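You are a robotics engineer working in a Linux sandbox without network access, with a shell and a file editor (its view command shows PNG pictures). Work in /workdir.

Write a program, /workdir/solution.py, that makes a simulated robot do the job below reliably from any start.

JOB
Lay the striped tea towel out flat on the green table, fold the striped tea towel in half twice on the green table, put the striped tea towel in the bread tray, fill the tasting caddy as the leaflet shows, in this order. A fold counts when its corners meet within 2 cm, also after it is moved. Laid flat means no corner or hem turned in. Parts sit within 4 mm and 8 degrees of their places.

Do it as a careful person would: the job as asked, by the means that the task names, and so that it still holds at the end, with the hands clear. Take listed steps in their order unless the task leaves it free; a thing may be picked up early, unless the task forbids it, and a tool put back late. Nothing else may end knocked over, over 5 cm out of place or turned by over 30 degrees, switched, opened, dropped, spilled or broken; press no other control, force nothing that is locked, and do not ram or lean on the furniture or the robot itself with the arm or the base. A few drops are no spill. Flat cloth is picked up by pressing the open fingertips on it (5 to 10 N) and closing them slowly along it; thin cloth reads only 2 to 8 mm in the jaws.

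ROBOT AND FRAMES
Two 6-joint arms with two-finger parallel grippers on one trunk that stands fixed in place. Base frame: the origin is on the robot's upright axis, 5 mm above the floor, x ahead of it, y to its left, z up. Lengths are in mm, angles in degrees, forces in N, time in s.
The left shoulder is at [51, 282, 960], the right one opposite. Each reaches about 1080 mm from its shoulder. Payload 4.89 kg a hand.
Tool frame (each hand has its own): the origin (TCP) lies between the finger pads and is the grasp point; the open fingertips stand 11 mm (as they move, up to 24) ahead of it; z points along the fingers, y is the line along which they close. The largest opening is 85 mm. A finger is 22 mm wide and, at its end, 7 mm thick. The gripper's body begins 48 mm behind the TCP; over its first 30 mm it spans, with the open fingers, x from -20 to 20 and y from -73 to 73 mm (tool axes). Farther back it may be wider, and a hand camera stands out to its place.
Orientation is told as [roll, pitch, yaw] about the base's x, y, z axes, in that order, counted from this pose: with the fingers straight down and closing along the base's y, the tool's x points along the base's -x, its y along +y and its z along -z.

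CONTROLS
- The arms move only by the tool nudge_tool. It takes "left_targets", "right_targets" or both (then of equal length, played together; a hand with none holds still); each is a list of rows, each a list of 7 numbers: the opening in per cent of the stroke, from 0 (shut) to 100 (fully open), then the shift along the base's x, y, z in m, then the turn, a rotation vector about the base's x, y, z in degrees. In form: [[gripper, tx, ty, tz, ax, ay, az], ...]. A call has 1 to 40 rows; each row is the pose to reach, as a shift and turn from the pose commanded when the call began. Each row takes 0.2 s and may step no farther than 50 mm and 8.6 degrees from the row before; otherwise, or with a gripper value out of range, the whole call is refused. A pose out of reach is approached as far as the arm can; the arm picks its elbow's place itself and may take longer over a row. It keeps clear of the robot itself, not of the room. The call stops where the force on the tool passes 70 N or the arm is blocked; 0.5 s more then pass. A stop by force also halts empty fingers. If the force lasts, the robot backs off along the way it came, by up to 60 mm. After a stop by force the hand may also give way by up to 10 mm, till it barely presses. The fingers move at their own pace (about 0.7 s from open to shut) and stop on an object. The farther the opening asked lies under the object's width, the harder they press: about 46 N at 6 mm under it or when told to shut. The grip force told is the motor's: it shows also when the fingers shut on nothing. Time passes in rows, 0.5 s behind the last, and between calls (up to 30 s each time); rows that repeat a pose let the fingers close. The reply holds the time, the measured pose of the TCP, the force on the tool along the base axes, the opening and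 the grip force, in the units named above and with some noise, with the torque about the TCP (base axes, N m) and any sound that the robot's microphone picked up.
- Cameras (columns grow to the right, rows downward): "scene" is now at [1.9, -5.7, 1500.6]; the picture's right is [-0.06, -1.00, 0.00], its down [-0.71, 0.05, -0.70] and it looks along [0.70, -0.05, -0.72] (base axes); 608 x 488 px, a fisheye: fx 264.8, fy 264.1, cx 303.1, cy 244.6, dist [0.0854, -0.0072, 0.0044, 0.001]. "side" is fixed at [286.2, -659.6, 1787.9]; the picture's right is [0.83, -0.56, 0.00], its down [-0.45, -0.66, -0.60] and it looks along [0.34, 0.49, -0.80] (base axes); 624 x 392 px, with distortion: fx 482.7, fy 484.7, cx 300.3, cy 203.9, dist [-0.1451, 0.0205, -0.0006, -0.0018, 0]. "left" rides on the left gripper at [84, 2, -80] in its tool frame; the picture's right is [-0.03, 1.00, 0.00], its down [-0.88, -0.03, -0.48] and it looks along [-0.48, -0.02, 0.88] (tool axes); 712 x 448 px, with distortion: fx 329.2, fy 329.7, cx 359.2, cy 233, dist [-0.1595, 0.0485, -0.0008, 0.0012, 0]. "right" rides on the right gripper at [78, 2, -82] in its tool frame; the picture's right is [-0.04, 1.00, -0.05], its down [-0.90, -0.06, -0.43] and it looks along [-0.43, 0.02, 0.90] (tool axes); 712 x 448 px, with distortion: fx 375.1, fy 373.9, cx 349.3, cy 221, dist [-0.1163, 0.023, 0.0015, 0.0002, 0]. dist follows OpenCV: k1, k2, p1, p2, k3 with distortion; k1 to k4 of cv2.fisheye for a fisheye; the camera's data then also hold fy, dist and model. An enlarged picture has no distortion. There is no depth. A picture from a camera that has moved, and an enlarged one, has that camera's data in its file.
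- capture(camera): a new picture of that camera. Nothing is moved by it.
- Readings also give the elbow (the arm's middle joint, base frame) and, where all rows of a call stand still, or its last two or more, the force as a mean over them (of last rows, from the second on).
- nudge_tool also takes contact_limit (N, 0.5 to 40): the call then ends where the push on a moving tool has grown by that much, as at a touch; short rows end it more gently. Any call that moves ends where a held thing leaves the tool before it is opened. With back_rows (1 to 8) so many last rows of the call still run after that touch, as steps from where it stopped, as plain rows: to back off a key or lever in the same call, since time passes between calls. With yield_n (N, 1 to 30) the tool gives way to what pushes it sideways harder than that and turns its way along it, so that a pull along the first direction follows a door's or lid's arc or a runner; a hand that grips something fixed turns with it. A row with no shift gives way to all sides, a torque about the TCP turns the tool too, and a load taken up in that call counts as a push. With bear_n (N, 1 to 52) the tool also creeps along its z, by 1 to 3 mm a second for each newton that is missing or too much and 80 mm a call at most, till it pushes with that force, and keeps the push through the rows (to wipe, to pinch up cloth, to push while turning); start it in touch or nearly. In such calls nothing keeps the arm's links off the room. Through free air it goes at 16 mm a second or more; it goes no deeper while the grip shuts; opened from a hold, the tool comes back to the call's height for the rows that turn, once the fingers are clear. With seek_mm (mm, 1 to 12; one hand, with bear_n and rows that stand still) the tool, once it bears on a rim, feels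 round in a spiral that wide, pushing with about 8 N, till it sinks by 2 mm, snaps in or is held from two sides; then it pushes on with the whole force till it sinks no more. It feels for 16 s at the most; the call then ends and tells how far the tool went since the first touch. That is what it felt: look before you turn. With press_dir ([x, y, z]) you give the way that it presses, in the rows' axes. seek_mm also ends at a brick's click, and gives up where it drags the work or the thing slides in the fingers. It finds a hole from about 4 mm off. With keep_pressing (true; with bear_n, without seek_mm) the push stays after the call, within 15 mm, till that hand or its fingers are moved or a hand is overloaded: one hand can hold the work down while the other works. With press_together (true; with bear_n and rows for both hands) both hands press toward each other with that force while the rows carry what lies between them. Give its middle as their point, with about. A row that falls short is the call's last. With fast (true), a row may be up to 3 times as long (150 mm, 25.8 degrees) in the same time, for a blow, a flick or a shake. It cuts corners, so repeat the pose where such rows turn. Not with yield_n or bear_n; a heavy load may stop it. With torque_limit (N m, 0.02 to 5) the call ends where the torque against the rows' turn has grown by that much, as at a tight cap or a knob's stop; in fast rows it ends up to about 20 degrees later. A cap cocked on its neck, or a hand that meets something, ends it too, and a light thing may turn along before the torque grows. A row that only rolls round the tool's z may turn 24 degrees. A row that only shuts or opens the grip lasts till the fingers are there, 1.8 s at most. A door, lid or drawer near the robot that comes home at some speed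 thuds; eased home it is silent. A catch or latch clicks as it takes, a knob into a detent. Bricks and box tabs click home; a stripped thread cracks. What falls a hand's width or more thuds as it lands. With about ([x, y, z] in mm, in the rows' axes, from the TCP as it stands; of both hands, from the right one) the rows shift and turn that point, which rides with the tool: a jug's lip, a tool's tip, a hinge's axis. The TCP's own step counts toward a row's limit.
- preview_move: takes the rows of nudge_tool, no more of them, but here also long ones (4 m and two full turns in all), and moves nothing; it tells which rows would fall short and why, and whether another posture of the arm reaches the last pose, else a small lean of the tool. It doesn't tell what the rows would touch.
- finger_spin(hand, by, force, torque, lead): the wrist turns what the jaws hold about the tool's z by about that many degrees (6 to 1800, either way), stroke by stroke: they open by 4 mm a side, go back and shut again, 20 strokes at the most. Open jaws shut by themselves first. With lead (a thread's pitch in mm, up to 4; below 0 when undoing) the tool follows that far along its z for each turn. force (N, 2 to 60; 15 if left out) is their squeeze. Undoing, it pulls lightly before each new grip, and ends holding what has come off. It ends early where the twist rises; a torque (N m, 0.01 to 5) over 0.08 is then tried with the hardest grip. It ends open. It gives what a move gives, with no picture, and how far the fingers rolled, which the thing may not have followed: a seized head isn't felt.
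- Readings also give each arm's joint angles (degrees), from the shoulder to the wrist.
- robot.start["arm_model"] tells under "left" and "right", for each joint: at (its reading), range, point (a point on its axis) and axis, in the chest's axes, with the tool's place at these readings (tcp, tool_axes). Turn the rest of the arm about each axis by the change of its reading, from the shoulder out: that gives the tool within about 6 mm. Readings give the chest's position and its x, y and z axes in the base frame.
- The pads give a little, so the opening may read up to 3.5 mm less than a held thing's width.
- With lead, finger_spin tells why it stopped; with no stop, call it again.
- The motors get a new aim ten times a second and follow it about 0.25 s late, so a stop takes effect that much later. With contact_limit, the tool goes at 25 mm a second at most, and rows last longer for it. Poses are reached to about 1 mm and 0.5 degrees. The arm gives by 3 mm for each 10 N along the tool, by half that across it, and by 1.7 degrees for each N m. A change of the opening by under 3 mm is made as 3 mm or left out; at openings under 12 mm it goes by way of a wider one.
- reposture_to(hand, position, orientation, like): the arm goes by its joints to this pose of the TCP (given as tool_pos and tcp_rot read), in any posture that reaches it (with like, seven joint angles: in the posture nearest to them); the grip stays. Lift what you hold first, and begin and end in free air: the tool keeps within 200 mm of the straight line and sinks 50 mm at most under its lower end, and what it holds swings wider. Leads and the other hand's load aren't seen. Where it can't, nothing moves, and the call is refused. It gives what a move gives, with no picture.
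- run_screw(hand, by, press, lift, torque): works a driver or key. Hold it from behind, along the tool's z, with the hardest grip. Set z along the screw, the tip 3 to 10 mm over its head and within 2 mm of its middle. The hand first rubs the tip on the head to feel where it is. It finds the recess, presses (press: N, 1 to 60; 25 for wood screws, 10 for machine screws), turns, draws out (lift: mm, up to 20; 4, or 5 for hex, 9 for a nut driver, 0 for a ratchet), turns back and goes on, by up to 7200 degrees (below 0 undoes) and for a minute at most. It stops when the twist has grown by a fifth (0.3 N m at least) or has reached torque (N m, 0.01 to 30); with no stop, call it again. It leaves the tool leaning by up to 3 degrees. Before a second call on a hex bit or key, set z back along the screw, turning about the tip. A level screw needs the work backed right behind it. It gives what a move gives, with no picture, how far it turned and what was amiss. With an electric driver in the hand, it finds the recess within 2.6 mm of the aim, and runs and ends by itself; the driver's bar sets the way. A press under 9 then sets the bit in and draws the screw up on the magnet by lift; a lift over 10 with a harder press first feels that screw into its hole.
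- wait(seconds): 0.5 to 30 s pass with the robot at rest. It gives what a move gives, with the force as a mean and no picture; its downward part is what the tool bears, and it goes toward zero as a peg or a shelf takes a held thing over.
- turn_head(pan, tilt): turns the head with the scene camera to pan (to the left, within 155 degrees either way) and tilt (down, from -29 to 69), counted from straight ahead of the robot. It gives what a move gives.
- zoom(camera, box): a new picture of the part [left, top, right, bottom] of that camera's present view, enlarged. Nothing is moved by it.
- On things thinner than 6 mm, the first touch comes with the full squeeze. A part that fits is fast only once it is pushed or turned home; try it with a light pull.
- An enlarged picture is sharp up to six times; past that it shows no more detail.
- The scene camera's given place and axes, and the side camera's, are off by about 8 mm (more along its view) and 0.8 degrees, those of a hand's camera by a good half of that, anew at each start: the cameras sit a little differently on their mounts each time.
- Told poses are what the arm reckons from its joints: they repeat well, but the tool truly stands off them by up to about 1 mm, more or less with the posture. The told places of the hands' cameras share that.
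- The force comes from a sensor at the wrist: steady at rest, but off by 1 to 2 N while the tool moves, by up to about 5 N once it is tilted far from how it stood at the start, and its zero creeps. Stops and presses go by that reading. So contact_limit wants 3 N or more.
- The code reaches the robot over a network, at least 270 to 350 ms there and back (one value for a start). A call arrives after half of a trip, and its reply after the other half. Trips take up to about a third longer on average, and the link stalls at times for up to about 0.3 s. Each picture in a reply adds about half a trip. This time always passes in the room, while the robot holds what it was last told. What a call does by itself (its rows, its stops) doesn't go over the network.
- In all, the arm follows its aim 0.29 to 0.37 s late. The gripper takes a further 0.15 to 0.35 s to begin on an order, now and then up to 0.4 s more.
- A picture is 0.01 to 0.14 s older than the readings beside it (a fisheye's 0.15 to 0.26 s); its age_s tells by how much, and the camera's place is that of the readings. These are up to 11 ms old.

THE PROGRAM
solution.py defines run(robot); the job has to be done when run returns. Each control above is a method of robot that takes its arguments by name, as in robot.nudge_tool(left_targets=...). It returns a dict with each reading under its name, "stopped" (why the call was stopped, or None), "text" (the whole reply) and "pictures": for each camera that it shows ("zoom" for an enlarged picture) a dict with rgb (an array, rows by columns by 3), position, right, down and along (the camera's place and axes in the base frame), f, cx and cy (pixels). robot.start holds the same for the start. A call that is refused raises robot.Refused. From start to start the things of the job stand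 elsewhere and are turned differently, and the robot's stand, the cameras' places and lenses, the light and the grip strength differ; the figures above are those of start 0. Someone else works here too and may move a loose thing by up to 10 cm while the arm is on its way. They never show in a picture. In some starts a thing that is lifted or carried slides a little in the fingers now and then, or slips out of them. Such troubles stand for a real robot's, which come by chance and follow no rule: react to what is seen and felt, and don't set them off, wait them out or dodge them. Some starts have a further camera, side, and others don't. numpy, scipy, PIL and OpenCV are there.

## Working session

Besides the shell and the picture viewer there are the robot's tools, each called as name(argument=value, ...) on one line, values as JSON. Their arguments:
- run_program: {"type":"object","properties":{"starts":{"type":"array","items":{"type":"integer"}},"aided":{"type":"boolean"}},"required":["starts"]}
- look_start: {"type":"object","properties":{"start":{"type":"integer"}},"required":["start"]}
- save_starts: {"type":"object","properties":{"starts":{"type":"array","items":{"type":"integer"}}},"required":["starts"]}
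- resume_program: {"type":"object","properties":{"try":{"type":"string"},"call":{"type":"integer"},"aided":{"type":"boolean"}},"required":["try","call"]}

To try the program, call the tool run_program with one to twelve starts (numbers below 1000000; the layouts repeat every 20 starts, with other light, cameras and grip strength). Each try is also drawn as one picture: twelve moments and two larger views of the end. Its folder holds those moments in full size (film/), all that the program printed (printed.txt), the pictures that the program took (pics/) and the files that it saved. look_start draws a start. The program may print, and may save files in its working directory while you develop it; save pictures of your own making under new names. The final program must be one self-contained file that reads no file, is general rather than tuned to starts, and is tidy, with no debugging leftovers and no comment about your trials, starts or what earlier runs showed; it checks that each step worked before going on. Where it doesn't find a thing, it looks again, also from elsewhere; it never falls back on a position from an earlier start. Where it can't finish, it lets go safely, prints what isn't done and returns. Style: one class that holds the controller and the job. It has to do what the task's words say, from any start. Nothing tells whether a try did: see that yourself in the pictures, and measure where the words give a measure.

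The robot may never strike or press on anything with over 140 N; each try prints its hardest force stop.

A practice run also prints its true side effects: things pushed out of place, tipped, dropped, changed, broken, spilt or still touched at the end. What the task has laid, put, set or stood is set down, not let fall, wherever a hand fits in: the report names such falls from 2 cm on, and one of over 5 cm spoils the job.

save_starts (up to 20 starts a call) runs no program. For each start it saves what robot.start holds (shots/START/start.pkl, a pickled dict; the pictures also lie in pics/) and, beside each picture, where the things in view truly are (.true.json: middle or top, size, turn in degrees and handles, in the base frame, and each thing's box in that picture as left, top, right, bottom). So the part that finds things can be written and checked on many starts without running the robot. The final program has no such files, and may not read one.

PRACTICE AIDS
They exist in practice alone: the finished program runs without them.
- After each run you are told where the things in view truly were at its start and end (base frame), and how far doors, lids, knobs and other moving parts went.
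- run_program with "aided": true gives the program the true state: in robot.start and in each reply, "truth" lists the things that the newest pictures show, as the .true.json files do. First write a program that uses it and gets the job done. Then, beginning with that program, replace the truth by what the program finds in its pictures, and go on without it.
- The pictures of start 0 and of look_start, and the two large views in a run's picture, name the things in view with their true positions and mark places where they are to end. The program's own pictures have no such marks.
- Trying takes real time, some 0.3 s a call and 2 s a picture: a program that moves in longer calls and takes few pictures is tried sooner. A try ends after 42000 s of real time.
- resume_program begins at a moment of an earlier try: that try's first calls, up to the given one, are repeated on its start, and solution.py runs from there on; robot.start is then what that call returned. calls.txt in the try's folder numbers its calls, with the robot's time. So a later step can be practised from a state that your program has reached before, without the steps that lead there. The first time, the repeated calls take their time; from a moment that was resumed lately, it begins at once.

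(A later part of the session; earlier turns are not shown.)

run_program(starts=[172,173,174,175,176,178,179,180,187,188,189,190])

```text
start 172: the program ran to its end; ended at 938 s after 363 calls; force stops 0; side effects: none; picture: runs/096_start172/film.png
truly, at the start (base frame, mm): striped tea towel middle [774.0, 44.0, 761.0], its own corners [[884.0, 17.0, 740.0], [787.0, 8.0, 740.0], [627.0, 6.0, 740.0], [735.0, 89.0, 767.0]], 21% lying open; bread tray top [785.0, 396.0, 745.0], turned -97.0 degrees; strawberry jam jar middle [948.0, -168.0, 762.0], turned 168.0 degrees; spoon pot middle [805.0, -65.0, 765.0], turned 164.0 degrees; marmalade jar middle [682.0, -178.0, 762.0], turned 175.0 degrees; spoon pot middle [657.0, -316.0, 765.0], turned -175.0 degrees; blueberry jam jar middle [720.0, -94.0, 762.0], turned -162.0 degrees; spoon pot middle [952.0, -334.0, 765.0], turned 161.0 degrees; bread tray middle [785.0, 396.0, 755.0], turned -97.0 degrees; plain mini bagel middle [675.0, -408.0, 751.0], turned -89.0 degrees
truly, at the end (base frame, mm): striped tea towel middle [768.0, 399.0, 751.0], its own corners [[682.0, 483.0, 751.0], [680.0, 478.0, 755.0], [676.0, 479.0, 757.0], [682.0, 476.0, 746.0]], 26% lying open; green table top [867.0, 81.0, 739.0], turned -88.0 degrees; bread tray top [785.0, 396.0, 745.0], turned -97.0 degrees; strawberry jam jar middle [789.0, -193.0, 774.0], turned 169.0 degrees; spoon pot middle [846.0, -196.0, 777.0], turned 125.0 degrees; marmalade jar middle [787.0, -252.0, 774.0], turned -153.0 degrees; spoon pot middle [843.0, -312.0, 777.0], turned 133.0 degrees; blueberry jam jar middle [784.0, -310.0, 774.0], turned -160.0 degrees; spoon pot middle [844.0, -254.0, 777.0], turned -92.0 degrees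; green tea mini bagel middle [666.0, -534.0, 751.0], turned 48.0 degrees; plain mini bagel middle [675.0, -408.0, 751.0], turned -89.0 degrees; collar middle [649.0, -728.0, 747.0], turned -138.0 degrees; collar middle [716.0, -648.0, 747.0], turned 165.0 degrees; folded yellow t-shirt middle [784.0, 655.0, 788.0]; cocoa mini bagel middle [765.0, -437.0, 751.0], turned -75.0 degrees; plain mini bagel middle [789.0, -538.0, 751.0], turned -171.0 degrees

start 173: the program ran to its end; ended at 1286 s after 530 calls; force stops 0; side effects: none; picture: runs/096_start173/film.png
truly, at the start (base frame, mm): striped tea towel middle [786.0, 7.0, 769.0], its own corners [[880.0, -36.0, 749.0], [854.0, 19.0, 763.0], [639.0, -32.0, 749.0], [732.0, 43.0, 785.0]], 19% lying open; green table top [880.0, 29.0, 748.0], turned -91.0 degrees; bread tray top [806.0, 307.0, 753.0], turned -109.0 degrees; strawberry jam jar middle [671.0, -154.0, 769.0], turned 174.0 degrees; spoon pot middle [862.0, -173.0, 772.0], turned 146.0 degrees; marmalade jar middle [699.0, -250.0, 769.0], turned -173.0 degrees; spoon pot middle [938.0, -207.0, 772.0], turned -143.0 degrees; blueberry jam jar middle [638.0, -338.0, 769.0], turned 167.0 degrees; spoon pot middle [941.0, -350.0, 772.0], turned 153.0 degrees; tasting caddy middle [821.0, -314.0, 759.0], turned -80.0 degrees; plain mini bagel middle [632.0, -477.0, 760.0], turned -136.0 degrees; dowel middle [849.0, -500.0, 824.0], turned -172.0 degrees; cocoa mini bagel middle [722.0, -546.0, 760.0], turned -43.0 degrees; dowel middle [856.0, -548.0, 824.0], turned -172.0 degrees; green tea mini bagel middle [644.0, -569.0, 760.0], turned 26.0 degrees; bread tray middle [806.0, 307.0, 764.0], turned -109.0 degrees
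truly, at the end (base frame, mm): striped tea towel middle [797.0, 316.0, 757.0], its own corners [[724.0, 412.0, 755.0], [719.0, 401.0, 760.0], [723.0, 412.0, 759.0], [724.0, 408.0, 757.0]], 26% lying open; green table top [880.0, 29.0, 748.0], turned -91.0 degrees; bread tray top [806.0, 307.0, 753.0], turned -109.0 degrees; strawberry jam jar middle [786.0, -263.0, 781.0], turned 162.0 degrees; spoon pot middle [840.0, -253.0, 783.0], turned 137.0 degrees; marmalade jar middle [796.0, -318.0, 781.0], turned -130.0 degrees; spoon pot middle [860.0, -361.0, 783.0], turned 137.0 degrees; blueberry jam jar middle [806.0, -371.0, 781.0], turned 133.0 degrees; spoon pot middle [851.0, -307.0, 783.0], turned 116.0 degrees; plain mini bagel middle [632.0, -477.0, 760.0], turned -136.0 degrees; green tea mini bagel middle [644.0, -569.0, 760.0], turned 26.0 degrees; cocoa mini bagel middle [722.0, -546.0, 760.0], turned -43.0 degrees; collar middle [631.0, -724.0, 756.0], turned 140.0 degrees; plain mini bagel middle [727.0, -627.0, 760.0], turned -180.0 degrees; dowel middle [849.0, -500.0, 824.0], turned -172.0 degrees; dowel middle [856.0, -548.0, 824.0], turned -172.0 degrees

start 174: the program ran to its end; ended at 954 s after 393 calls; force stops 0; side effects: none; picture: runs/096_start174/film.png
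truly, at the start (base frame, mm): striped tea towel middle [766.0, 110.0, 756.0], its own corners [[878.0, 96.0, 737.0], [835.0, 136.0, 737.0], [641.0, 77.0, 737.0], [768.0, 145.0, 756.0]], 19% lying open; green table top [855.0, 155.0, 736.0], turned -83.0 degrees; bread tray top [812.0, 384.0, 741.0], turned -127.0 degrees; strawberry jam jar middle [954.0, -149.0, 757.0], turned -133.0 degrees; spoon pot middle [944.0, -220.0, 759.0], turned -154.0 degrees; marmalade jar middle [845.0, -36.0, 757.0], turned 179.0 degrees; spoon pot middle [649.0, -59.0, 759.0], turned -172.0 degrees; blueberry jam jar middle [682.0, -187.0, 757.0], turned -164.0 degrees; spoon pot middle [743.0, -180.0, 759.0], turned -176.0 degrees; plain mini bagel middle [673.0, -355.0, 747.0], turned -84.0 degrees; bread tray middle [812.0, 384.0, 752.0], turned -127.0 degrees; cocoa mini bagel middle [815.0, -379.0, 747.0], turned -8.0 degrees; tasting caddy middle [845.0, -177.0, 747.0], turned -89.0 degrees; green tea mini bagel middle [710.0, -495.0, 747.0], turned 22.0 degrees
truly, at the end (base frame, mm): striped tea towel middle [811.0, 428.0, 746.0], its own corners [[769.0, 539.0, 745.0], [766.0, 543.0, 748.0], [765.0, 544.0, 750.0], [770.0, 537.0, 742.0]], 26% lying open; green table top [855.0, 155.0, 736.0], turned -83.0 degrees; bread tray top [818.0, 410.0, 741.0], turned -130.0 degrees; strawberry jam jar middle [820.0, -124.0, 768.0], turned -129.0 degrees; spoon pot middle [873.0, -123.0, 770.0], turned -157.0 degrees; marmalade jar middle [822.0, -177.0, 768.0], turned -160.0 degrees; spoon pot middle [875.0, -228.0, 770.0], turned 120.0 degrees; blueberry jam jar middle [823.0, -230.0, 768.0], turned -131.0 degrees; spoon pot middle [874.0, -177.0, 770.0], turned -139.0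 degrees; green tea mini bagel middle [710.0, -495.0, 747.0], turned 22.0 degrees; plain mini bagel middle [673.0, -355.0, 747.0], turned -84.0 degrees; folded yellow t-shirt middle [723.0, 720.0, 785.0]; collar middle [747.0, -587.0, 744.0], turned -162.0 degrees; folded yellow t-shirt middle [729.0, 720.0, 765.0]; collar middle [728.0, -690.0, 744.0], turned 171.0 degrees; folded yellow t-shirt middle [722.0, 725.0, 746.0]

start 175: the program ran to its end; ended at 1069 s after 402 calls; force stops 0; side effects: none; picture: runs/096_start175/film.png
truly, at the start (base frame, mm): striped tea towel middle [772.0, -8.0, 764.0], its own corners [[893.0, -10.0, 746.0], [808.0, 34.0, 746.0], [624.0, -47.0, 746.0], [756.0, 28.0, 794.0]], 20% lying open; green table top [872.0, -2.0, 745.0], turned -95.0 degrees; bread tray top [780.0, 225.0, 750.0], turned -98.0 degrees; strawberry jam jar middle [909.0, -390.0, 765.0], turned 171.0 degrees; spoon pot middle [613.0, -152.0, 767.0], turned 173.0 degrees; marmalade jar middle [774.0, -130.0, 765.0], turned -171.0 degrees; spoon pot middle [914.0, -280.0, 767.0], turned 154.0 degrees; blueberry jam jar middle [597.0, -292.0, 765.0], turned 172.0 degrees; spoon pot middle [682.0, -280.0, 767.0], turned 176.0 degrees; bread tray middle [780.0, 225.0, 760.0], turned -98.0 degrees; plain mini bagel middle [588.0, -494.0, 755.0], turned -148.0 degrees; cocoa mini bagel middle [689.0, -495.0, 755.0], turned -101.0 degrees; green tea mini bagel middle [588.0, -595.0, 755.0], turned 83.0 degrees; tasting caddy middle [787.0, -327.0, 755.0], turned -108.0 degrees; plain mini bagel middle [727.0, -571.0, 755.0], turned -137.0 degrees; dowel middle [892.0, -556.0, 824.0], turned 148.0 degrees
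truly, at the end (base frame, mm): striped tea towel middle [768.0, 251.0, 753.0], its own corners [[676.0, 334.0, 754.0], [679.0, 327.0, 753.0], [677.0, 327.0, 751.0], [674.0, 324.0, 758.0]], 25% lying open; green table top [872.0, -2.0, 745.0], turned -95.0 degrees; bread tray top [782.0, 242.0, 750.0], turned -98.0 degrees; strawberry jam jar middle [781.0, -268.0, 776.0], turned 171.0 degrees; spoon pot middle [813.0, -336.0, 779.0], turned -168.0 degrees; marmalade jar middle [763.0, -319.0, 776.0], turned 155.0 degrees; spoon pot middle [829.0, -285.0, 779.0], turned -172.0 degrees; blueberry jam jar middle [747.0, -369.0, 776.0], turned -167.0 degrees; spoon pot middle [797.0, -385.0, 779.0], turned 96.0 degrees; plain mini bagel middle [588.0, -494.0, 755.0], turned -148.0 degrees; green tea mini bagel middle [588.0, -595.0, 755.0], turned 83.0 degrees; collar middle [585.0, -675.0, 753.0], turned -142.0 degrees; cocoa mini bagel middle [689.0, -495.0, 755.0], turned -101.0 degrees; plain mini bagel middle [727.0, -571.0, 755.0], turned -137.0 degrees; dowel middle [839.0, -640.0, 824.0], turned 148.0 degrees; collar middle [562.0, -835.0, 753.0], turned 169.0 degrees

start 176: the program ran to its end; ended at 1994 s after 745 calls; force stops 0; side effects: none; picture: runs/096_start176/film.png
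truly, at the start (base frame, mm): striped tea towel middle [726.0, 75.0, 753.0], its own corners [[863.0, 91.0, 733.0], [743.0, 96.0, 732.0], [710.0, 29.0, 732.0], [719.0, 108.0, 771.0]], 20% lying open; green table top [864.0, 100.0, 731.0], turned -86.0 degrees; bread tray top [801.0, 326.0, 736.0], turned -76.0 degrees; strawberry jam jar middle [662.0, -114.0, 752.0], turned -144.0 degrees; spoon pot middle [860.0, -21.0, 755.0], turned -166.0 degrees; marmalade jar middle [724.0, -147.0, 752.0], turned -175.0 degrees; spoon pot middle [974.0, -150.0, 755.0], turned -180.0 degrees; blueberry jam jar middle [737.0, -216.0, 752.0], turned 176.0 degrees; spoon pot middle [950.0, -234.0, 755.0], turned -175.0 degrees; bread tray middle [801.0, 326.0, 747.0], turned -76.0 degrees; plain mini bagel middle [643.0, -392.0, 743.0], turned -151.0 degrees; cocoa mini bagel middle [791.0, -420.0, 743.0], turned -81.0 degrees; tasting caddy middle [833.0, -238.0, 742.0], turned -96.0 degrees; green tea mini bagel middle [680.0, -525.0, 743.0], turned 54.0 degrees; folded yellow t-shirt middle [723.0, 690.0, 780.0]; folded yellow t-shirt middle [729.0, 687.0, 760.0]
truly, at the end (base frame, mm): striped tea towel middle [798.0, 350.0, 741.0], its own corners [[689.0, 378.0, 741.0], [685.0, 386.0, 750.0], [685.0, 380.0, 747.0], [688.0, 380.0, 740.0]], 24% lying open; green table top [864.0, 100.0, 731.0], turned -86.0 degrees; bread tray top [799.0, 341.0, 736.0], turned -76.0 degrees; strawberry jam jar middle [814.0, -182.0, 764.0], turned -109.0 degrees; spoon pot middle [857.0, -295.0, 766.0], turned 96.0 degrees; marmalade jar middle [809.0, -236.0, 764.0], turned -173.0 degrees; spoon pot middle [861.0, -241.0, 766.0], turned -172.0 degrees; blueberry jam jar middle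 [804.0, -290.0, 764.0], turned -151.0 degrees; spoon pot middle [867.0, -187.0, 766.0], turned 149.0 degrees; green tea mini bagel middle [680.0, -525.0, 743.0], turned 54.0 degrees; plain mini bagel middle [643.0, -392.0, 743.0], turned -151.0 degrees; folded yellow t-shirt middle [723.0, 690.0, 780.0]; folded yellow t-shirt middle [729.0, 687.0, 760.0]; collar middle [718.0, -663.0, 739.0], turned -167.0 degrees; collar middle [670.0, -742.0, 739.0], turned -157.0 degrees; plain mini bagel middle [776.0, -551.0, 743.0], turned -140.0 degrees

start 178: the program ran to its end; ended at 1203 s after 452 calls; force stops 0; side effects: none; picture: runs/096_start178/film.png
truly, at the start (base frame, mm): striped tea towel middle [777.0, 68.0, 767.0], its own corners [[897.0, 78.0, 748.0], [808.0, 113.0, 748.0], [634.0, 13.0, 748.0], [756.0, 102.0, 796.0]], 20% lying open; green table top [875.0, 84.0, 747.0], turned -89.0 degrees; bread tray top [832.0, 305.0, 752.0], turned -40.0 degrees; strawberry jam jar middle [769.0, -78.0, 770.0], turned -179.0 degrees; spoon pot middle [978.0, -132.0, 773.0], turned -140.0 degrees; marmalade jar middle [649.0, -251.0, 770.0], turned 150.0 degrees; spoon pot middle [934.0, -218.0, 773.0], turned -142.0 degrees; blueberry jam jar middle [634.0, -329.0, 770.0], turned -149.0 degrees; spoon pot middle [1053.0, -334.0, 773.0], turned -164.0 degrees; plain mini bagel middle [635.0, -407.0, 758.0], turned -106.0 degrees; bread tray middle [832.0, 305.0, 762.0], turned -40.0 degrees; cocoa mini bagel middle [745.0, -471.0, 758.0], turned -27.0 degrees; green tea mini bagel middle [656.0, -543.0, 758.0], turned 2.0 degrees; tasting caddy middle [829.0, -254.0, 759.0], turned -59.0 degrees; dowel middle [923.0, -453.0, 822.0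], turned 174.0 degrees; dowel middle [915.0, -498.0, 822.0], turned 174.0 degrees
truly, at the end (base frame, mm): striped tea towel middle [819.0, 332.0, 757.0], its own corners [[717.0, 291.0, 757.0], [702.0, 298.0, 762.0], [706.0, 300.0, 768.0], [712.0, 291.0, 754.0]], 26% lying open; green table top [875.0, 84.0, 747.0], turned -89.0 degrees; bread tray top [828.0, 338.0, 752.0], turned -38.0 degrees; strawberry jam jar middle [776.0, -217.0, 783.0], turned -105.0 degrees; spoon pot middle [856.0, -238.0, 786.0], turned -176.0 degrees; marmalade jar middle [806.0, -267.0, 783.0], turned 126.0 degrees; spoon pot middle [827.0, -186.0, 786.0], turned -138.0 degrees; blueberry jam jar middle [836.0, -319.0, 783.0], turned 109.0 degrees; spoon pot middle [887.0, -289.0, 786.0], turned 151.0 degrees; green tea mini bagel middle [656.0, -543.0, 758.0], turned 2.0 degrees; plain mini bagel middle [635.0, -407.0, 758.0], turned -106.0 degrees; collar middle [689.0, -616.0, 755.0], turned 142.0 degrees; cocoa mini bagel middle [745.0, -471.0, 758.0], turned -27.0 degrees; folded yellow t-shirt middle [800.0, 659.0, 796.0]; collar middle [668.0, -776.0, 755.0], turned -119.0 degrees

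start 179: the program ran to its end; ended at 1079 s after 415 calls; force stops 0; side effects: none; picture: runs/096_start179/film.png
truly, at the start (base frame, mm): striped tea towel middle [780.0, 21.0, 757.0], its own corners [[863.0, 33.0, 755.0], [838.0, 64.0, 759.0], [640.0, -31.0, 735.0], [763.0, 54.0, 753.0]], 18% lying open; green table top [881.0, 33.0, 734.0], turned -90.0 degrees; bread tray top [883.0, 256.0, 740.0], turned -110.0 degrees; strawberry jam jar middle [925.0, -302.0, 755.0], turned 150.0 degrees; spoon pot middle [652.0, -252.0, 757.0], turned -173.0 degrees; marmalade jar middle [918.0, -116.0, 755.0], turned -145.0 degrees; spoon pot middle [677.0, -339.0, 757.0], turned -153.0 degrees; blueberry jam jar middle [960.0, -225.0, 755.0], turned 166.0 degrees; spoon pot middle [769.0, -141.0, 757.0], turned 175.0 degrees; plain mini bagel middle [693.0, -472.0, 746.0], turned -113.0 degrees; tasting caddy middle [823.0, -301.0, 745.0], turned -108.0 degrees; bread tray middle [883.0, 256.0, 750.0], turned -110.0 degrees; cocoa mini bagel middle [772.0, -503.0, 746.0], turned -28.0 degrees
truly, at the end (base frame, mm): striped tea towel middle [869.0, 292.0, 748.0], its own corners [[804.0, 398.0, 750.0], [800.0, 382.0, 743.0], [803.0, 388.0, 740.0], [796.0, 389.0, 753.0]], 26% lying open; green table top [881.0, 33.0, 734.0], turned -90.0 degrees; bread tray top [887.0, 288.0, 740.0], turned -112.0 degrees; strawberry jam jar middle [816.0, -243.0, 767.0], turned 156.0 degrees; spoon pot middle [834.0, -362.0, 769.0], turned 105.0 degrees; marmalade jar middle [800.0, -294.0, 767.0], turned -134.0 degrees; spoon pot middle [850.0, -310.0, 769.0], turned -102.0 degrees; blueberry jam jar middle [783.0, -344.0, 767.0], turned -170.0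 degrees; spoon pot middle [866.0, -259.0, 769.0], turned 165.0 degrees; green tea mini bagel middle [648.0, -575.0, 746.0], turned 54.0 degrees; plain mini bagel middle [693.0, -472.0, 746.0], turned -113.0 degrees; collar middle [677.0, -692.0, 742.0], turned 156.0 degrees; cocoa mini bagel middle [772.0, -503.0, 746.0], turned -28.0 degrees; collar middle [639.0, -791.0, 742.0], turned 158.0 degrees

start 180: the program ran to its end; ended at 2180 s after 729 calls; force stops 0; side effects: none; picture: runs/096_start180/film.png
truly, at the start (base frame, mm): striped tea towel middle [772.0, 56.0, 761.0], its own corners [[882.0, 35.0, 736.0], [822.0, 92.0, 739.0], [730.0, -36.0, 736.0], [674.0, 41.0, 758.0]], 15% lying open; green table top [872.0, 38.0, 735.0], turned -92.0 degrees; bread tray top [768.0, 340.0, 740.0], turned -126.0 degrees; strawberry jam jar middle [692.0, -264.0, 757.0], turned -157.0 degrees; spoon pot middle [850.0, -169.0, 759.0], turned 168.0 degrees; marmalade jar middle [652.0, -214.0, 757.0], turned -177.0 degrees; spoon pot middle [916.0, -262.0, 759.0], turned -167.0 degrees; blueberry jam jar middle [685.0, -122.0, 757.0], turned -146.0 degrees; spoon pot middle [934.0, -337.0, 759.0], turned -165.0 degrees; cocoa mini bagel middle [725.0, -485.0, 747.0], turned -84.0 degrees; plain mini bagel middle [601.0, -485.0, 747.0], turned -170.0 degrees; tasting caddy middle [806.0, -296.0, 746.0], turned -93.0 degrees; dowel middle [897.0, -522.0, 809.0], turned 175.0 degrees; bread tray middle [768.0, 340.0, 750.0], turned -126.0 degrees; green tea mini bagel middle [638.0, -569.0, 747.0], turned 57.0 degrees; plain mini bagel middle [761.0, -569.0, 747.0], turned -140.0 degrees
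truly, at the end (base frame, mm): striped tea towel middle [760.0, 349.0, 745.0], its own corners [[714.0, 452.0, 743.0], [722.0, 458.0, 751.0], [721.0, 462.0, 754.0], [715.0, 455.0, 741.0]], 26% lying open; green table top [872.0, 38.0, 735.0], turned -92.0 degrees; bread tray top [768.0, 340.0, 740.0], turned -126.0 degrees; strawberry jam jar middle [784.0, -239.0, 769.0], turned -97.0 degrees; spoon pot middle [834.0, -353.0, 771.0], turned 91.0 degrees; marmalade jar middle [781.0, -295.0, 769.0], turned -156.0 degrees; spoon pot middle [839.0, -241.0, 771.0], turned -165.0 degrees; blueberry jam jar middle [778.0, -351.0, 769.0], turned -126.0 degrees; spoon pot middle [837.0, -298.0, 771.0], turned -111.0 degrees; plain mini bagel middle [601.0, -485.0, 747.0], turned -170.0 degrees; green tea mini bagel middle [638.0, -569.0, 747.0], turned 57.0 degrees; collar middle [632.0, -658.0, 742.0], turned -168.0 degrees; cocoa mini bagel middle [725.0, -485.0, 747.0], turned -84.0 degrees; plain mini bagel middle [761.0, -569.0, 747.0], turned -140.0 degrees; collar middle [589.0, -791.0, 742.0], turned 173.0 degrees

start 187: the program ran to its end; ended at 1433 s after 566 calls; force stops 0; side effects: none; picture: runs/096_start187/film.png
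truly, at the start (base frame, mm): striped tea towel middle [770.0, -121.0, 747.0], its own corners [[891.0, -66.0, 741.0], [789.0, -95.0, 732.0], [660.0, -137.0, 732.0], [789.0, -89.0, 774.0]], 19% lying open; green table top [901.0, -71.0, 731.0], turned -95.0 degrees; bread tray top [857.0, 141.0, 736.0], turned -86.0 degrees; strawberry jam jar middle [618.0, -327.0, 751.0], turned 173.0 degrees; spoon pot middle [921.0, -249.0, 754.0], turned 158.0 degrees; marmalade jar middle [986.0, -453.0, 751.0], turned 148.0 degrees; spoon pot middle [923.0, -355.0, 754.0], turned 163.0 degrees; blueberry jam jar middle [668.0, -420.0, 751.0], turned 175.0 degrees; spoon pot middle [690.0, -204.0, 754.0], turned 173.0 degrees; plain mini bagel middle [621.0, -528.0, 742.0], turned -133.0 degrees; bread tray middle [857.0, 141.0, 747.0], turned -86.0 degrees; cocoa mini bagel middle [758.0, -582.0, 742.0], turned -60.0 degrees; green tea mini bagel middle [628.0, -678.0, 742.0], turned 71.0 degrees; plain mini bagel middle [744.0, -671.0, 742.0], turned -173.0 degrees; tasting caddy middle [821.0, -390.0, 741.0], turned -66.0 degrees; dowel middle [889.0, -599.0, 808.0], turned -172.0 degrees
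truly, at the end (base frame, mm): striped tea towel middle [838.0, 174.0, 743.0], its own corners [[732.0, 235.0, 745.0], [739.0, 236.0, 737.0], [737.0, 235.0, 738.0], [733.0, 237.0, 744.0]], 25% lying open; green table top [901.0, -71.0, 731.0], turned -95.0 degrees; bread tray top [857.0, 173.0, 736.0], turned -86.0 degrees; strawberry jam jar middle [776.0, -351.0, 763.0], turned 168.0 degrees; spoon pot middle [869.0, -427.0, 765.0], turned 106.0 degrees; marmalade jar middle [798.0, -400.0, 763.0], turned -160.0 degrees; spoon pot middle [824.0, -328.0, 765.0], turned 165.0 degrees; blueberry jam jar middle [821.0, -449.0, 763.0], turned -106.0 degrees; spoon pot middle [847.0, -378.0, 765.0], turned 136.0 degrees; plain mini bagel middle [621.0, -528.0, 742.0], turned -133.0 degrees; green tea mini bagel middle [628.0, -678.0, 742.0], turned 71.0 degrees; cocoa mini bagel middle [758.0, -582.0, 742.0], turned -60.0 degrees; plain mini bagel middle [744.0, -671.0, 742.0], turned -173.0 degrees

start 188: the program ran to its end; ended at 1100 s after 419 calls; force stops 0; side effects: none; picture: runs/096_start188/film.png
truly, at the start (base frame, mm): striped tea towel middle [746.0, 143.0, 756.0], its own corners [[779.0, 180.0, 735.0], [713.0, 240.0, 735.0], [708.0, 189.0, 735.0], [730.0, 151.0, 801.0]], 19% lying open; green table top [865.0, 149.0, 734.0], turned -84.0 degrees; bread tray top [839.0, 434.0, 739.0], turned -80.0 degrees; strawberry jam jar middle [763.0, -53.0, 757.0], turned -166.0 degrees; spoon pot middle [836.0, -3.0, 760.0], turned 158.0 degrees; marmalade jar middle [692.0, -131.0, 757.0], turned -141.0 degrees; spoon pot middle [991.0, -39.0, 760.0], turned -170.0 degrees; blueberry jam jar middle [670.0, -247.0, 757.0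], turned -155.0 degrees; spoon pot middle [977.0, -155.0, 760.0], turned -150.0 degrees; bread tray middle [839.0, 434.0, 748.0], turned -80.0 degrees; plain mini bagel middle [710.0, -378.0, 746.0], turned -93.0 degrees; tasting caddy middle [843.0, -178.0, 746.0], turned -72.0 degrees
truly, at the end (base frame, mm): striped tea towel middle [819.0, 432.0, 745.0], its own corners [[720.0, 492.0, 748.0], [713.0, 487.0, 753.0], [710.0, 485.0, 756.0], [716.0, 488.0, 742.0]], 26% lying open; green table top [865.0, 149.0, 734.0], turned -84.0 degrees; bread tray top [839.0, 434.0, 739.0], turned -80.0 degrees; strawberry jam jar middle [798.0, -130.0, 770.0], turned -172.0 degrees; spoon pot middle [873.0, -168.0, 773.0], turned 146.0 degrees; marmalade jar middle [817.0, -186.0, 770.0], turned -106.0 degrees; spoon pot middle [893.0, -225.0, 773.0], turned 92.0 degrees; blueberry jam jar middle [836.0, -243.0, 770.0], turned -98.0 degrees; spoon pot middle [855.0, -111.0, 773.0], turned -145.0 degrees; green tea mini bagel middle [701.0, -490.0, 746.0], turned 94.0 degrees; collar middle [708.0, -589.0, 743.0], turned -141.0 degrees; folded yellow t-shirt middle [684.0, 739.0, 783.0]; folded yellow t-shirt middle [688.0, 735.0, 763.0]; plain mini bagel middle [710.0, -378.0, 746.0], turned -93.0 degrees; folded yellow t-shirt middle [687.0, 743.0, 744.0]

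start 189: the program ran to its end; ended at 1256 s after 487 calls; force stops 0; side effects: none; picture: runs/096_start189/film.png
truly, at the start (base frame, mm): striped tea towel middle [781.0, -25.0, 768.0], its own corners [[867.0, -9.0, 746.0], [777.0, 74.0, 745.0], [735.0, -33.0, 745.0], [807.0, -13.0, 806.0]], 19% lying open; green table top [876.0, 36.0, 744.0], turned -90.0 degrees; bread tray top [833.0, 290.0, 749.0], turned -103.0 degrees; strawberry jam jar middle [658.0, -263.0, 766.0], turned -161.0 degrees; spoon pot middle [978.0, -167.0, 769.0], turned -168.0 degrees; marmalade jar middle [693.0, -345.0, 766.0], turned 147.0 degrees; spoon pot middle [980.0, -223.0, 769.0], turned -173.0 degrees; blueberry jam jar middle [749.0, -153.0, 766.0], turned 174.0 degrees; spoon pot middle [926.0, -363.0, 769.0], turned 169.0 degrees; bread tray middle [833.0, 290.0, 758.0], turned -103.0 degrees; plain mini bagel middle [651.0, -436.0, 756.0], turned -110.0 degrees
truly, at the end (base frame, mm): striped tea towel middle [830.0, 310.0, 754.0], its own corners [[745.0, 391.0, 750.0], [747.0, 390.0, 762.0], [747.0, 401.0, 754.0], [744.0, 392.0, 752.0]], 26% lying open; green table top [876.0, 36.0, 744.0], turned -90.0 degrees; bread tray top [834.0, 304.0, 749.0], turned -103.0 degrees; strawberry jam jar middle [855.0, -225.0, 779.0], turned 168.0 degrees; spoon pot middle [847.0, -306.0, 781.0], turned 145.0 degrees; marmalade jar middle [812.0, -261.0, 779.0], turned 142.0 degrees; spoon pot middle [801.0, -342.0, 781.0], turned -179.0 degrees; blueberry jam jar middle [766.0, -297.0, 779.0], turned 164.0 degrees; spoon pot middle [892.0, -270.0, 781.0], turned -178.0 degrees; green tea mini bagel middle [647.0, -563.0, 756.0], turned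 82.0 degrees; plain mini bagel middle [651.0, -436.0, 756.0], turned -110.0 degrees; collar middle [658.0, -662.0, 752.0], turned 178.0 degrees; cocoa mini bagel middle [767.0, -474.0, 756.0], turned -51.0 degrees; plain mini bagel middle [790.0, -558.0, 756.0], turned -140.0 degrees; folded yellow t-shirt middle [817.0, 613.0, 793.0]; collar middle [685.0, -763.0, 752.0], turned -163.0 degrees

start 190: the program ran to its end; ended at 1317 s after 508 calls; force stops 0; side effects: none; picture: runs/096_start190/film.png
truly, at the start (base frame, mm): striped tea towel middle [790.0, -7.0, 759.0], its own corners [[894.0, -24.0, 739.0], [862.0, -93.0, 739.0], [637.0, -25.0, 739.0], [741.0, 52.0, 760.0]], 21% lying open; bread tray top [880.0, 292.0, 743.0], turned -99.0 degrees; strawberry jam jar middle [619.0, -113.0, 759.0], turned 172.0 degrees; spoon pot middle [924.0, -352.0, 761.0], turned 155.0 degrees; marmalade jar middle [664.0, -339.0, 759.0], turned 163.0 degrees; spoon pot middle [911.0, -229.0, 761.0], turned -173.0 degrees; blueberry jam jar middle [938.0, -106.0, 759.0], turned -179.0 degrees; spoon pot middle [622.0, -213.0, 761.0], turned -159.0 degrees; tasting caddy middle [797.0, -301.0, 749.0], turned -80.0 degrees; plain mini bagel middle [662.0, -508.0, 750.0], turned -130.0 degrees; cocoa mini bagel middle [761.0, -499.0, 750.0], turned -81.0 degrees; bread tray middle [880.0, 292.0, 753.0], turned -99.0 degrees; dowel middle [867.0, -522.0, 815.0], turned -171.0 degrees; green tea mini bagel middle [626.0, -587.0, 750.0], turned 96.0 degrees; plain mini bagel middle [748.0, -579.0, 750.0], turned 168.0 degrees; dowel middle [878.0, -571.0, 815.0], turned -171.0 degrees
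truly, at the end (base frame, mm): striped tea towel middle [873.0, 296.0, 750.0], its own corners [[792.0, 383.0, 751.0], [798.0, 368.0, 756.0], [781.0, 374.0, 760.0], [792.0, 380.0, 745.0]], 26% lying open; green table top [874.0, 30.0, 738.0], turned -93.0 degrees; bread tray top [880.0, 292.0, 743.0], turned -99.0 degrees; strawberry jam jar middle [764.0, -252.0, 770.0], turned 147.0 degrees; spoon pot middle [816.0, -243.0, 773.0], turned 134.0 degrees; marmalade jar middle [772.0, -305.0, 770.0], turned -156.0 degrees; spoon pot middle [834.0, -348.0, 773.0], turned 136.0 degrees; blueberry jam jar middle [781.0, -358.0, 770.0], turned 86.0 degrees; spoon pot middle [825.0, -296.0, 773.0], turned 130.0 degrees; green tea mini bagel middle [626.0, -587.0, 750.0], turned 96.0 degrees; plain mini bagel middle [662.0, -508.0, 750.0], turned -130.0 degrees; collar middle [592.0, -720.0, 746.0], turned 167.0 degrees; plain mini bagel middle [748.0, -579.0, 750.0], turned 168.0 degrees; cocoa mini bagel middle [761.0, -499.0, 750.0], turned -81.0 degrees; collar middle [587.0, -820.0, 746.0], turned 157.0 degrees
```

```bash
cd /workdir && cmp solution.py final_096.py && cat > fin96.py <<'E'
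import numpy as np, itertools
E={172:([[682,483,751],[680,478,755],[676,479,757],[682,476,746]],745,-97),
173:([[724,412,755],[719,401,760],[723,412,759],[724,408,757]],753,-109),
174:([[769,539,745],[766,543,748],[765,544,750],[770,537,742]],741,-130),
175:([[676,334,754],[679,327,753],[677,327,751],[674,324,758]],750,-98),
176:([[689,378,741],[685,386,750],[685,380,747],[688,380,740]],736,-76),
178:([[717,291,757],[702,298,762],[706,300,768],[712,291,754]],752,-38),
179:([[804,398,750],[800,382,743],[803,388,740],[796,389,753]],740,-112),
180:([[714,452,743],[722,458,751],[721,462,754],[715,455,741]],740,-126),
187:([[732,235,745],[739,236,737],[737,235,738],[733,237,744]],736,-86),
188:([[720,492,748],[713,487,753],[710,485,756],[716,488,742]],739,-80),
189:([[745,391,750],[747,390,762],[747,401,754],[744,392,752]],749,-103),
190:([[792,383,751],[798,368,756],[781,374,760],[792,380,745]],743,-99)}
if __name__=='__main__':
  for k,(C,z,a) in E.items():
    C=np.array(C,float); t=np.radians(a+90); R=np.array([[np.cos(t),np.sin(t),0],[-np.sin(t),np.cos(t),0],[0,0,1]])
    L=(C-[*C[C[:,2].argmin(),:2],z])@R.T
    P=list(itertools.combinations(range(4),2))
    print(k,'max3d %.1f max2d %.1f'%(max(np.linalg.norm(C[i]-C[j]) for i,j in P),max(np.linalg.norm((C[i]-C[j])[:2]) for i,j in P)),{f'{i}{j}':round(float(np.linalg.norm(C[i]-C[j]))) for i,j in P},L.round().astype(int).tolist())
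E
python3 fin96.py; for r in runs/096_*; do echo "$r printed: [$(cat $r/printed.txt)] pics $(ls $r/pics 2>/dev/null | grep -c png) zooms: $(ls $r/pics | grep 'zoom.png' | sort -n | cut -d_ -f1 | tr '\n' ' ')"; done; ls runs/096_start172/film; cat fin85.py keys2.py keys.py
```

```text
172 max3d 12.9 max2d 7.2 {'01': 7, '02': 9, '03': 9, '12': 5, '13': 9, '23': 13} [[-1, 7, 6], [-2, 2, 10], [-6, 2, 12], [0, 0, 1]]
173 max3d 13.1 max2d 12.1 {'01': 13, '02': 4, '03': 4, '12': 12, '13': 9, '23': 5} [[0, 0, 2], [-1, -12, 7], [-1, 0, 6], [1, -4, 4]]
174 max3d 11.7 max2d 8.6 {'01': 6, '02': 8, '03': 4, '12': 2, '13': 9, '23': 12} [[-2, 1, 4], [-7, 2, 7], [-8, 2, 9], [0, 0, 1]]
175 max3d 11.0 max2d 10.2 {'01': 8, '02': 8, '03': 11, '12': 3, '13': 8, '23': 8} [[-2, 7, 4], [2, 0, 3], [0, 0, 1], [-3, -3, 8]]
176 max3d 12.7 max2d 8.9 {'01': 13, '02': 7, '03': 2, '12': 7, '13': 12, '23': 8} [[0, -2, 5], [-1, 7, 14], [-3, 1, 11], [0, 0, 4]]
178 max3d 18.0 max2d 16.6 {'01': 17, '02': 18, '03': 6, '12': 7, '13': 15, '23': 18} [[3, -4, 5], [-1, 12, 10], [3, 10, 16], [0, 0, 2]]
179 max3d 17.9 max2d 16.5 {'01': 18, '02': 14, '03': 12, '12': 7, '13': 13, '23': 15} [[-3, 10, 10], [-1, -7, 3], [0, 0, 0], [-7, -2, 13]]
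180 max3d 16.4 max2d 12.2 {'01': 13, '02': 16, '03': 4, '12': 5, '13': 13, '23': 16} [[1, -3, 3], [4, 7, 11], [1, 9, 14], [0, 0, 1]]
187 max3d 10.7 max2d 7.1 {'01': 11, '02': 9, '03': 2, '12': 2, '13': 9, '23': 7} [[-7, -1, 9], [0, 0, 1], [-2, -1, 2], [-6, 1, 8]]
188 max3d 15.5 max2d 12.2 {'01': 10, '02': 15, '03': 8, '12': 5, '13': 11, '23': 16} [[5, 3, 9], [-3, 0, 14], [-6, -2, 17], [0, 0, 3]]
189 max3d 13.6 max2d 11.0 {'01': 12, '02': 11, '03': 2, '12': 14, '13': 11, '23': 10} [[0, 0, 1], [2, -1, 13], [0, 10, 5], [-1, 1, 3]]
190 max3d 19.5 max2d 18.0 {'01': 17, '02': 17, '03': 7, '12': 18, '13': 17, '23': 20} [[0, 3, 8], [8, -11, 13], [-10, -8, 17], [0, 0, 2]]
runs/096_start172 printed: [] pics 101 zooms: 004 287 290 294 
runs/096_start173 printed: [] pics 151 zooms: 004 421 424 428 
runs/096_start174 printed: [] pics 112 zooms: 004 319 322 326 
runs/096_start175 printed: [] pics 111 zooms: 004 329 332 337 
runs/096_start176 printed: [] pics 184 zooms: 004 439 442 446 615 618 623 
runs/096_start178 printed: [] pics 131 zooms: 005 383 386 390 
runs/096_start179 printed: [] pics 108 zooms: 004 343 346 351 
runs/096_start180 printed: [] pics 134 zooms: 004 671 674 679 
runs/096_start187 printed: [] pics 162 zooms: 005 446 449 453 
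runs/096_start188 printed: [] pics 130 zooms: 004 290 293 298 
runs/096_start189 printed: [] pics 154 zooms: 004 314 317 321 
runs/096_start190 printed: [] pics 131 zooms: 004 442 445 449 
00_0s.png
01_21s.png
02_69s.png
03_108s.png
04_156s.png
05_209s.png
06_298s.png
07_379s.png
08_536s.png
09_672s.png
10_874s.png
11_938s.png
from fin import show
import numpy as np
D={137:([[706,268,747],[709,254,763],[705,274,753],[709,258,749]],746,-67),
138:([[714,294,755],[706,302,757],[706,301,758],[717,293,753]],752,-38),
139:([[800,390,741],[800,387,749],[804,396,745],[801,390,742]],740,-111),
140:([[703,521,748],[696,521,748],[694,518,741],[697,518,751]],740,-139),
141:([[811,486,746],[820,489,741],[819,491,743],[815,490,744]],740,-111),
142:([[698,385,749],[695,391,752],[692,387,755],[698,387,747]],746,-103),
143:([[706,429,739],[707,431,741],[707,427,746],[707,422,737]],736,-104),
144:([[706,323,757],[707,318,750],[710,329,746],[699,321,757]],745,-98),
145:([[782,344,757],[790,341,751],[788,346,754],[783,344,755]],748,-122),
147:([[736,232,739],[738,241,748],[735,236,747],[735,233,737]],736,-86),
148:([[713,480,746],[719,476,740],[714,482,741],[715,481,743]],739,-80),
149:([[745,402,750],[743,391,759],[744,403,753],[743,401,751]],749,-103)}
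if __name__=='__main__':
  for k,v in D.items(): show(k,*v)
  Q={137:((793,-367,-94),[[769,-305],[766,-365],[762,-426],[821,-431],[830,-310],[826,-370]]),
  138:((829,-254,-59),[[774,-216],[805,-267],[837,-319],[857,-237],[826,-185],[886,-288]]),
  139:((823,-301,-108),[[817,-242],[800,-292],[784,-343],[834,-360],[850,-309],[867,-258]]),
  140:((807,-296,-92),[[783,-239],[780,-295],[779,-351],[834,-353],[839,-241],[836,-298]]),
  141:((818,-245,-103),[[808,-188],[796,-239],[784,-290],[847,-251],[858,-199],[835,-302]]),
  142:((818,-279,-91),[[792,-219],[790,-278],[790,-338],[849,-339],[851,-220],[851,-278]]),
  143:((821,-277,-111),[[818,-216],[797,-268],[776,-321],[870,-236],[850,-289],[829,-342]]),
  144:((796,-338,-96),[[775,-275],[768,-335],[762,-396],[828,-341],[835,-281],[821,-402]]),
  145:((799,-334,-77),[[763,-288],[775,-339],[786,-390],[825,-327],[837,-378],[814,-277]]),
  147:((821,-390,-66),[[776,-351],[798,-401],[820,-449],[869,-427],[825,-329],[848,-378]]),
  148:((843,-178,-72),[[798,-130],[817,-187],[836,-244],[874,-169],[893,-225],[856,-112]]),
  149:((832,-286,-141),[[860,-230],[815,-265],[771,-302],[851,-310],[807,-346],[896,-274]])}
  for k,((x,y,a),P) in Q.items():
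    t=np.radians(a); R=np.array([[np.cos(t),np.sin(t)],[-np.sin(t),np.cos(t)]]); print(k,((np.array(P)-[x,y])@R.T).round().astype(int).tolist())
import sys,os,cv2,numpy as np
from keys import keys
rows=[]
for r in sys.argv[1:]:
    d='runs/'+r
    row=[]
    for f,(x0,x1) in zip(keys(d),((120,590),(90,620),(170,520),(220,500),(200,520),(190,520))):
        im=cv2.imread(f)[20:350,x0:x1].copy()
        cv2.putText(im,d.split('start')[1]+':'+os.path.basename(f)[:-4],(4,20),0,0.7,(0,255,255),2)
        row.append(im)
    rows.append(np.hstack(row))
im=np.vstack(rows)
cv2.imwrite('v/a.png',cv2.resize(im,None,fx=0.8,fy=0.8,interpolation=cv2.INTER_AREA))
import sys,os,glob,cv2,numpy as np
# keys.py NNN k0 k1 -> v/a.png : flat (L,R), fold 1, fold 2, tray, caddy
def keys(d):
    fs=sorted((int(os.path.basename(f).split('_')[0]),os.path.basename(f).split('_')[1][:-4],f) for f in glob.glob(d+'/pics/*.png'))
    have={(n,c):f for n,c,f in fs}
    singles=[n for n,c,f in fs if c=='left' and (n+1,'right') not in have]
    pairs=[n for n,c,f in fs if c=='left' and (n+1,'right') in have]
    tray,aloft,hover=singles[-1],singles[-2],singles[-3]
    flat=max(p for p in pairs if p<hover); f1=min(p for p in pairs if p>hover); f2=min(p for p in pairs if p>aloft)
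    last=max(n for n,c,f in fs if c=='right')
    return [have[k] for k in ((flat,'left'),(flat+1,'right'),(f1,'left'),(f2,'left'),(tray,'left'),(last,'right'))]
if __name__=='__main__':
    ds=sorted(glob.glob(f'runs/{sys.argv[1]}_start*'),key=lambda d:int(d.split('start')[1]))[int(sys.argv[2]):int(sys.argv[3])]
    rows=[]
    for d in ds:
        row=[]
        for f,(x0,x1) in zip(keys(d),((120,590),(90,620),(170,520),(220,500),(200,520),(190,520))):
            im=cv2.imread(f)[20:350,x0:x1].copy()
            cv2.putText(im,d.split('start')[1]+':'+os.path.basename(f)[:-4],(4,20),0,0.7,(0,255,255),2)
            row.append(im)
        rows.append(np.hstack(row))
    im=np.vstack(rows)
    cv2.imwrite('v/a.png',cv2.resize(im,None,fx=0.8,fy=0.8,interpolation=cv2.INTER_AREA))
```

```bash
cd /workdir && sed -i "s/singles=\[n for n,c,f in fs if c=='left' and (n+1,'right') not in have\]/singles=[n for n,c,f in fs if c=='left' and (n+1,'right') not in have and (n+1,'zoom') not in have]/" keys.py && python3 keys2.py 096_start{172,173,174,175,176,178} && cp v/a.png v/b.png && python3 keys2.py 096_start{179,180,187,188,189,190}; cat > t122.py <<'E'
import numpy as np
Q={172:(None,[[789,-193],[787,-252],[784,-310],[846,-196],[844,-254],[843,-312]]),
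173:((821,-314,-80),[[786,-263],[796,-318],[806,-371],[840,-253],[851,-307],[860,-361]]),
174:((845,-177,-89),[[820,-124],[822,-177],[823,-230],[873,-123],[874,-177],[875,-228]]),
175:((787,-327,-108),[[781,-268],[763,-319],[747,-369],[829,-285],[813,-336],[797,-385]]),
176:((833,-238,-96),[[814,-182],[809,-236],[804,-290],[867,-187],[861,-241],[857,-295]]),
178:((829,-254,-59),[[776,-217],[806,-267],[836,-319],[827,-186],[856,-238],[887,-289]]),
179:((823,-301,-108),[[816,-243],[800,-294],[783,-344],[866,-259],[850,-310],[834,-362]]),
180:((806,-296,-93),[[784,-239],[781,-295],[778,-351],[839,-241],[837,-298],[834,-353]]),
187:((821,-390,-66),[[776,-351],[798,-400],[821,-449],[824,-328],[847,-378],[869,-427]]),
188:((843,-178,-72),[[798,-130],[817,-186],[836,-243],[855,-111],[873,-168],[893,-225]]),
189:(None,[[855,-225],[812,-261],[766,-297],[892,-270],[847,-306],[801,-342]]),
190:((797,-301,-80),[[764,-252],[772,-305],[781,-358],[816,-243],[825,-296],[834,-348]])}
for k,(c,P) in Q.items():
    P=np.array(P,float)
    if c is None:
        d=P[2]+P[5]-P[0]-P[3]; c=(*P.mean(0),np.degrees(np.arctan2(d[1],d[0]))); print('(own frame)',end='')
    t=np.radians(c[2]); R=np.array([[np.cos(t),np.sin(t)],[-np.sin(t),np.cos(t)]]); print(k,((P-c[:2])@R.T).round().astype(int).tolist())
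E
python3 t122.py; grep -n "^SOCKETS" core.py
```

```text
(own frame)172 [[-59, -29], [0, -29], [58, -30], [-58, 29], [0, 29], [58, 30]]
173 [[-56, -26], [0, -25], [54, -25], [-57, 29], [-2, 31], [53, 30]]
174 [[-53, -24], [0, -23], [53, -23], [-54, 29], [1, 29], [52, 29]]
175 [[-54, -24], [0, -25], [52, -25], [-53, 27], [1, 28], [52, 27]]
176 [[-54, -25], [1, -24], [55, -23], [-54, 28], [0, 28], [54, 30]]
178 [[-59, -26], [-1, -26], [59, -27], [-59, 33], [0, 31], [60, 32]]
179 [[-53, -25], [0, -24], [53, -25], [-53, 28], [0, 28], [55, 29]]
180 [[-56, -25], [0, -25], [56, -25], [-57, 30], [0, 31], [55, 31]]
187 [[-54, -25], [0, -25], [54, -24], [-55, 28], [0, 29], [53, 29]]
188 [[-60, -28], [0, -27], [60, -27], [-60, 32], [0, 32], [60, 33]]
(own frame)189 [[-57, -29], [-1, -28], [57, -29], [-58, 29], [0, 29], [58, 28]]
190 [[-54, -24], [0, -25], [53, -26], [-54, 29], [0, 28], [53, 28]]
228:SOCKETS = SOCKET_PITCH * np.array([(column, row) for row in (0.5, -0.5) for column in (-1, 0, 1)])
```

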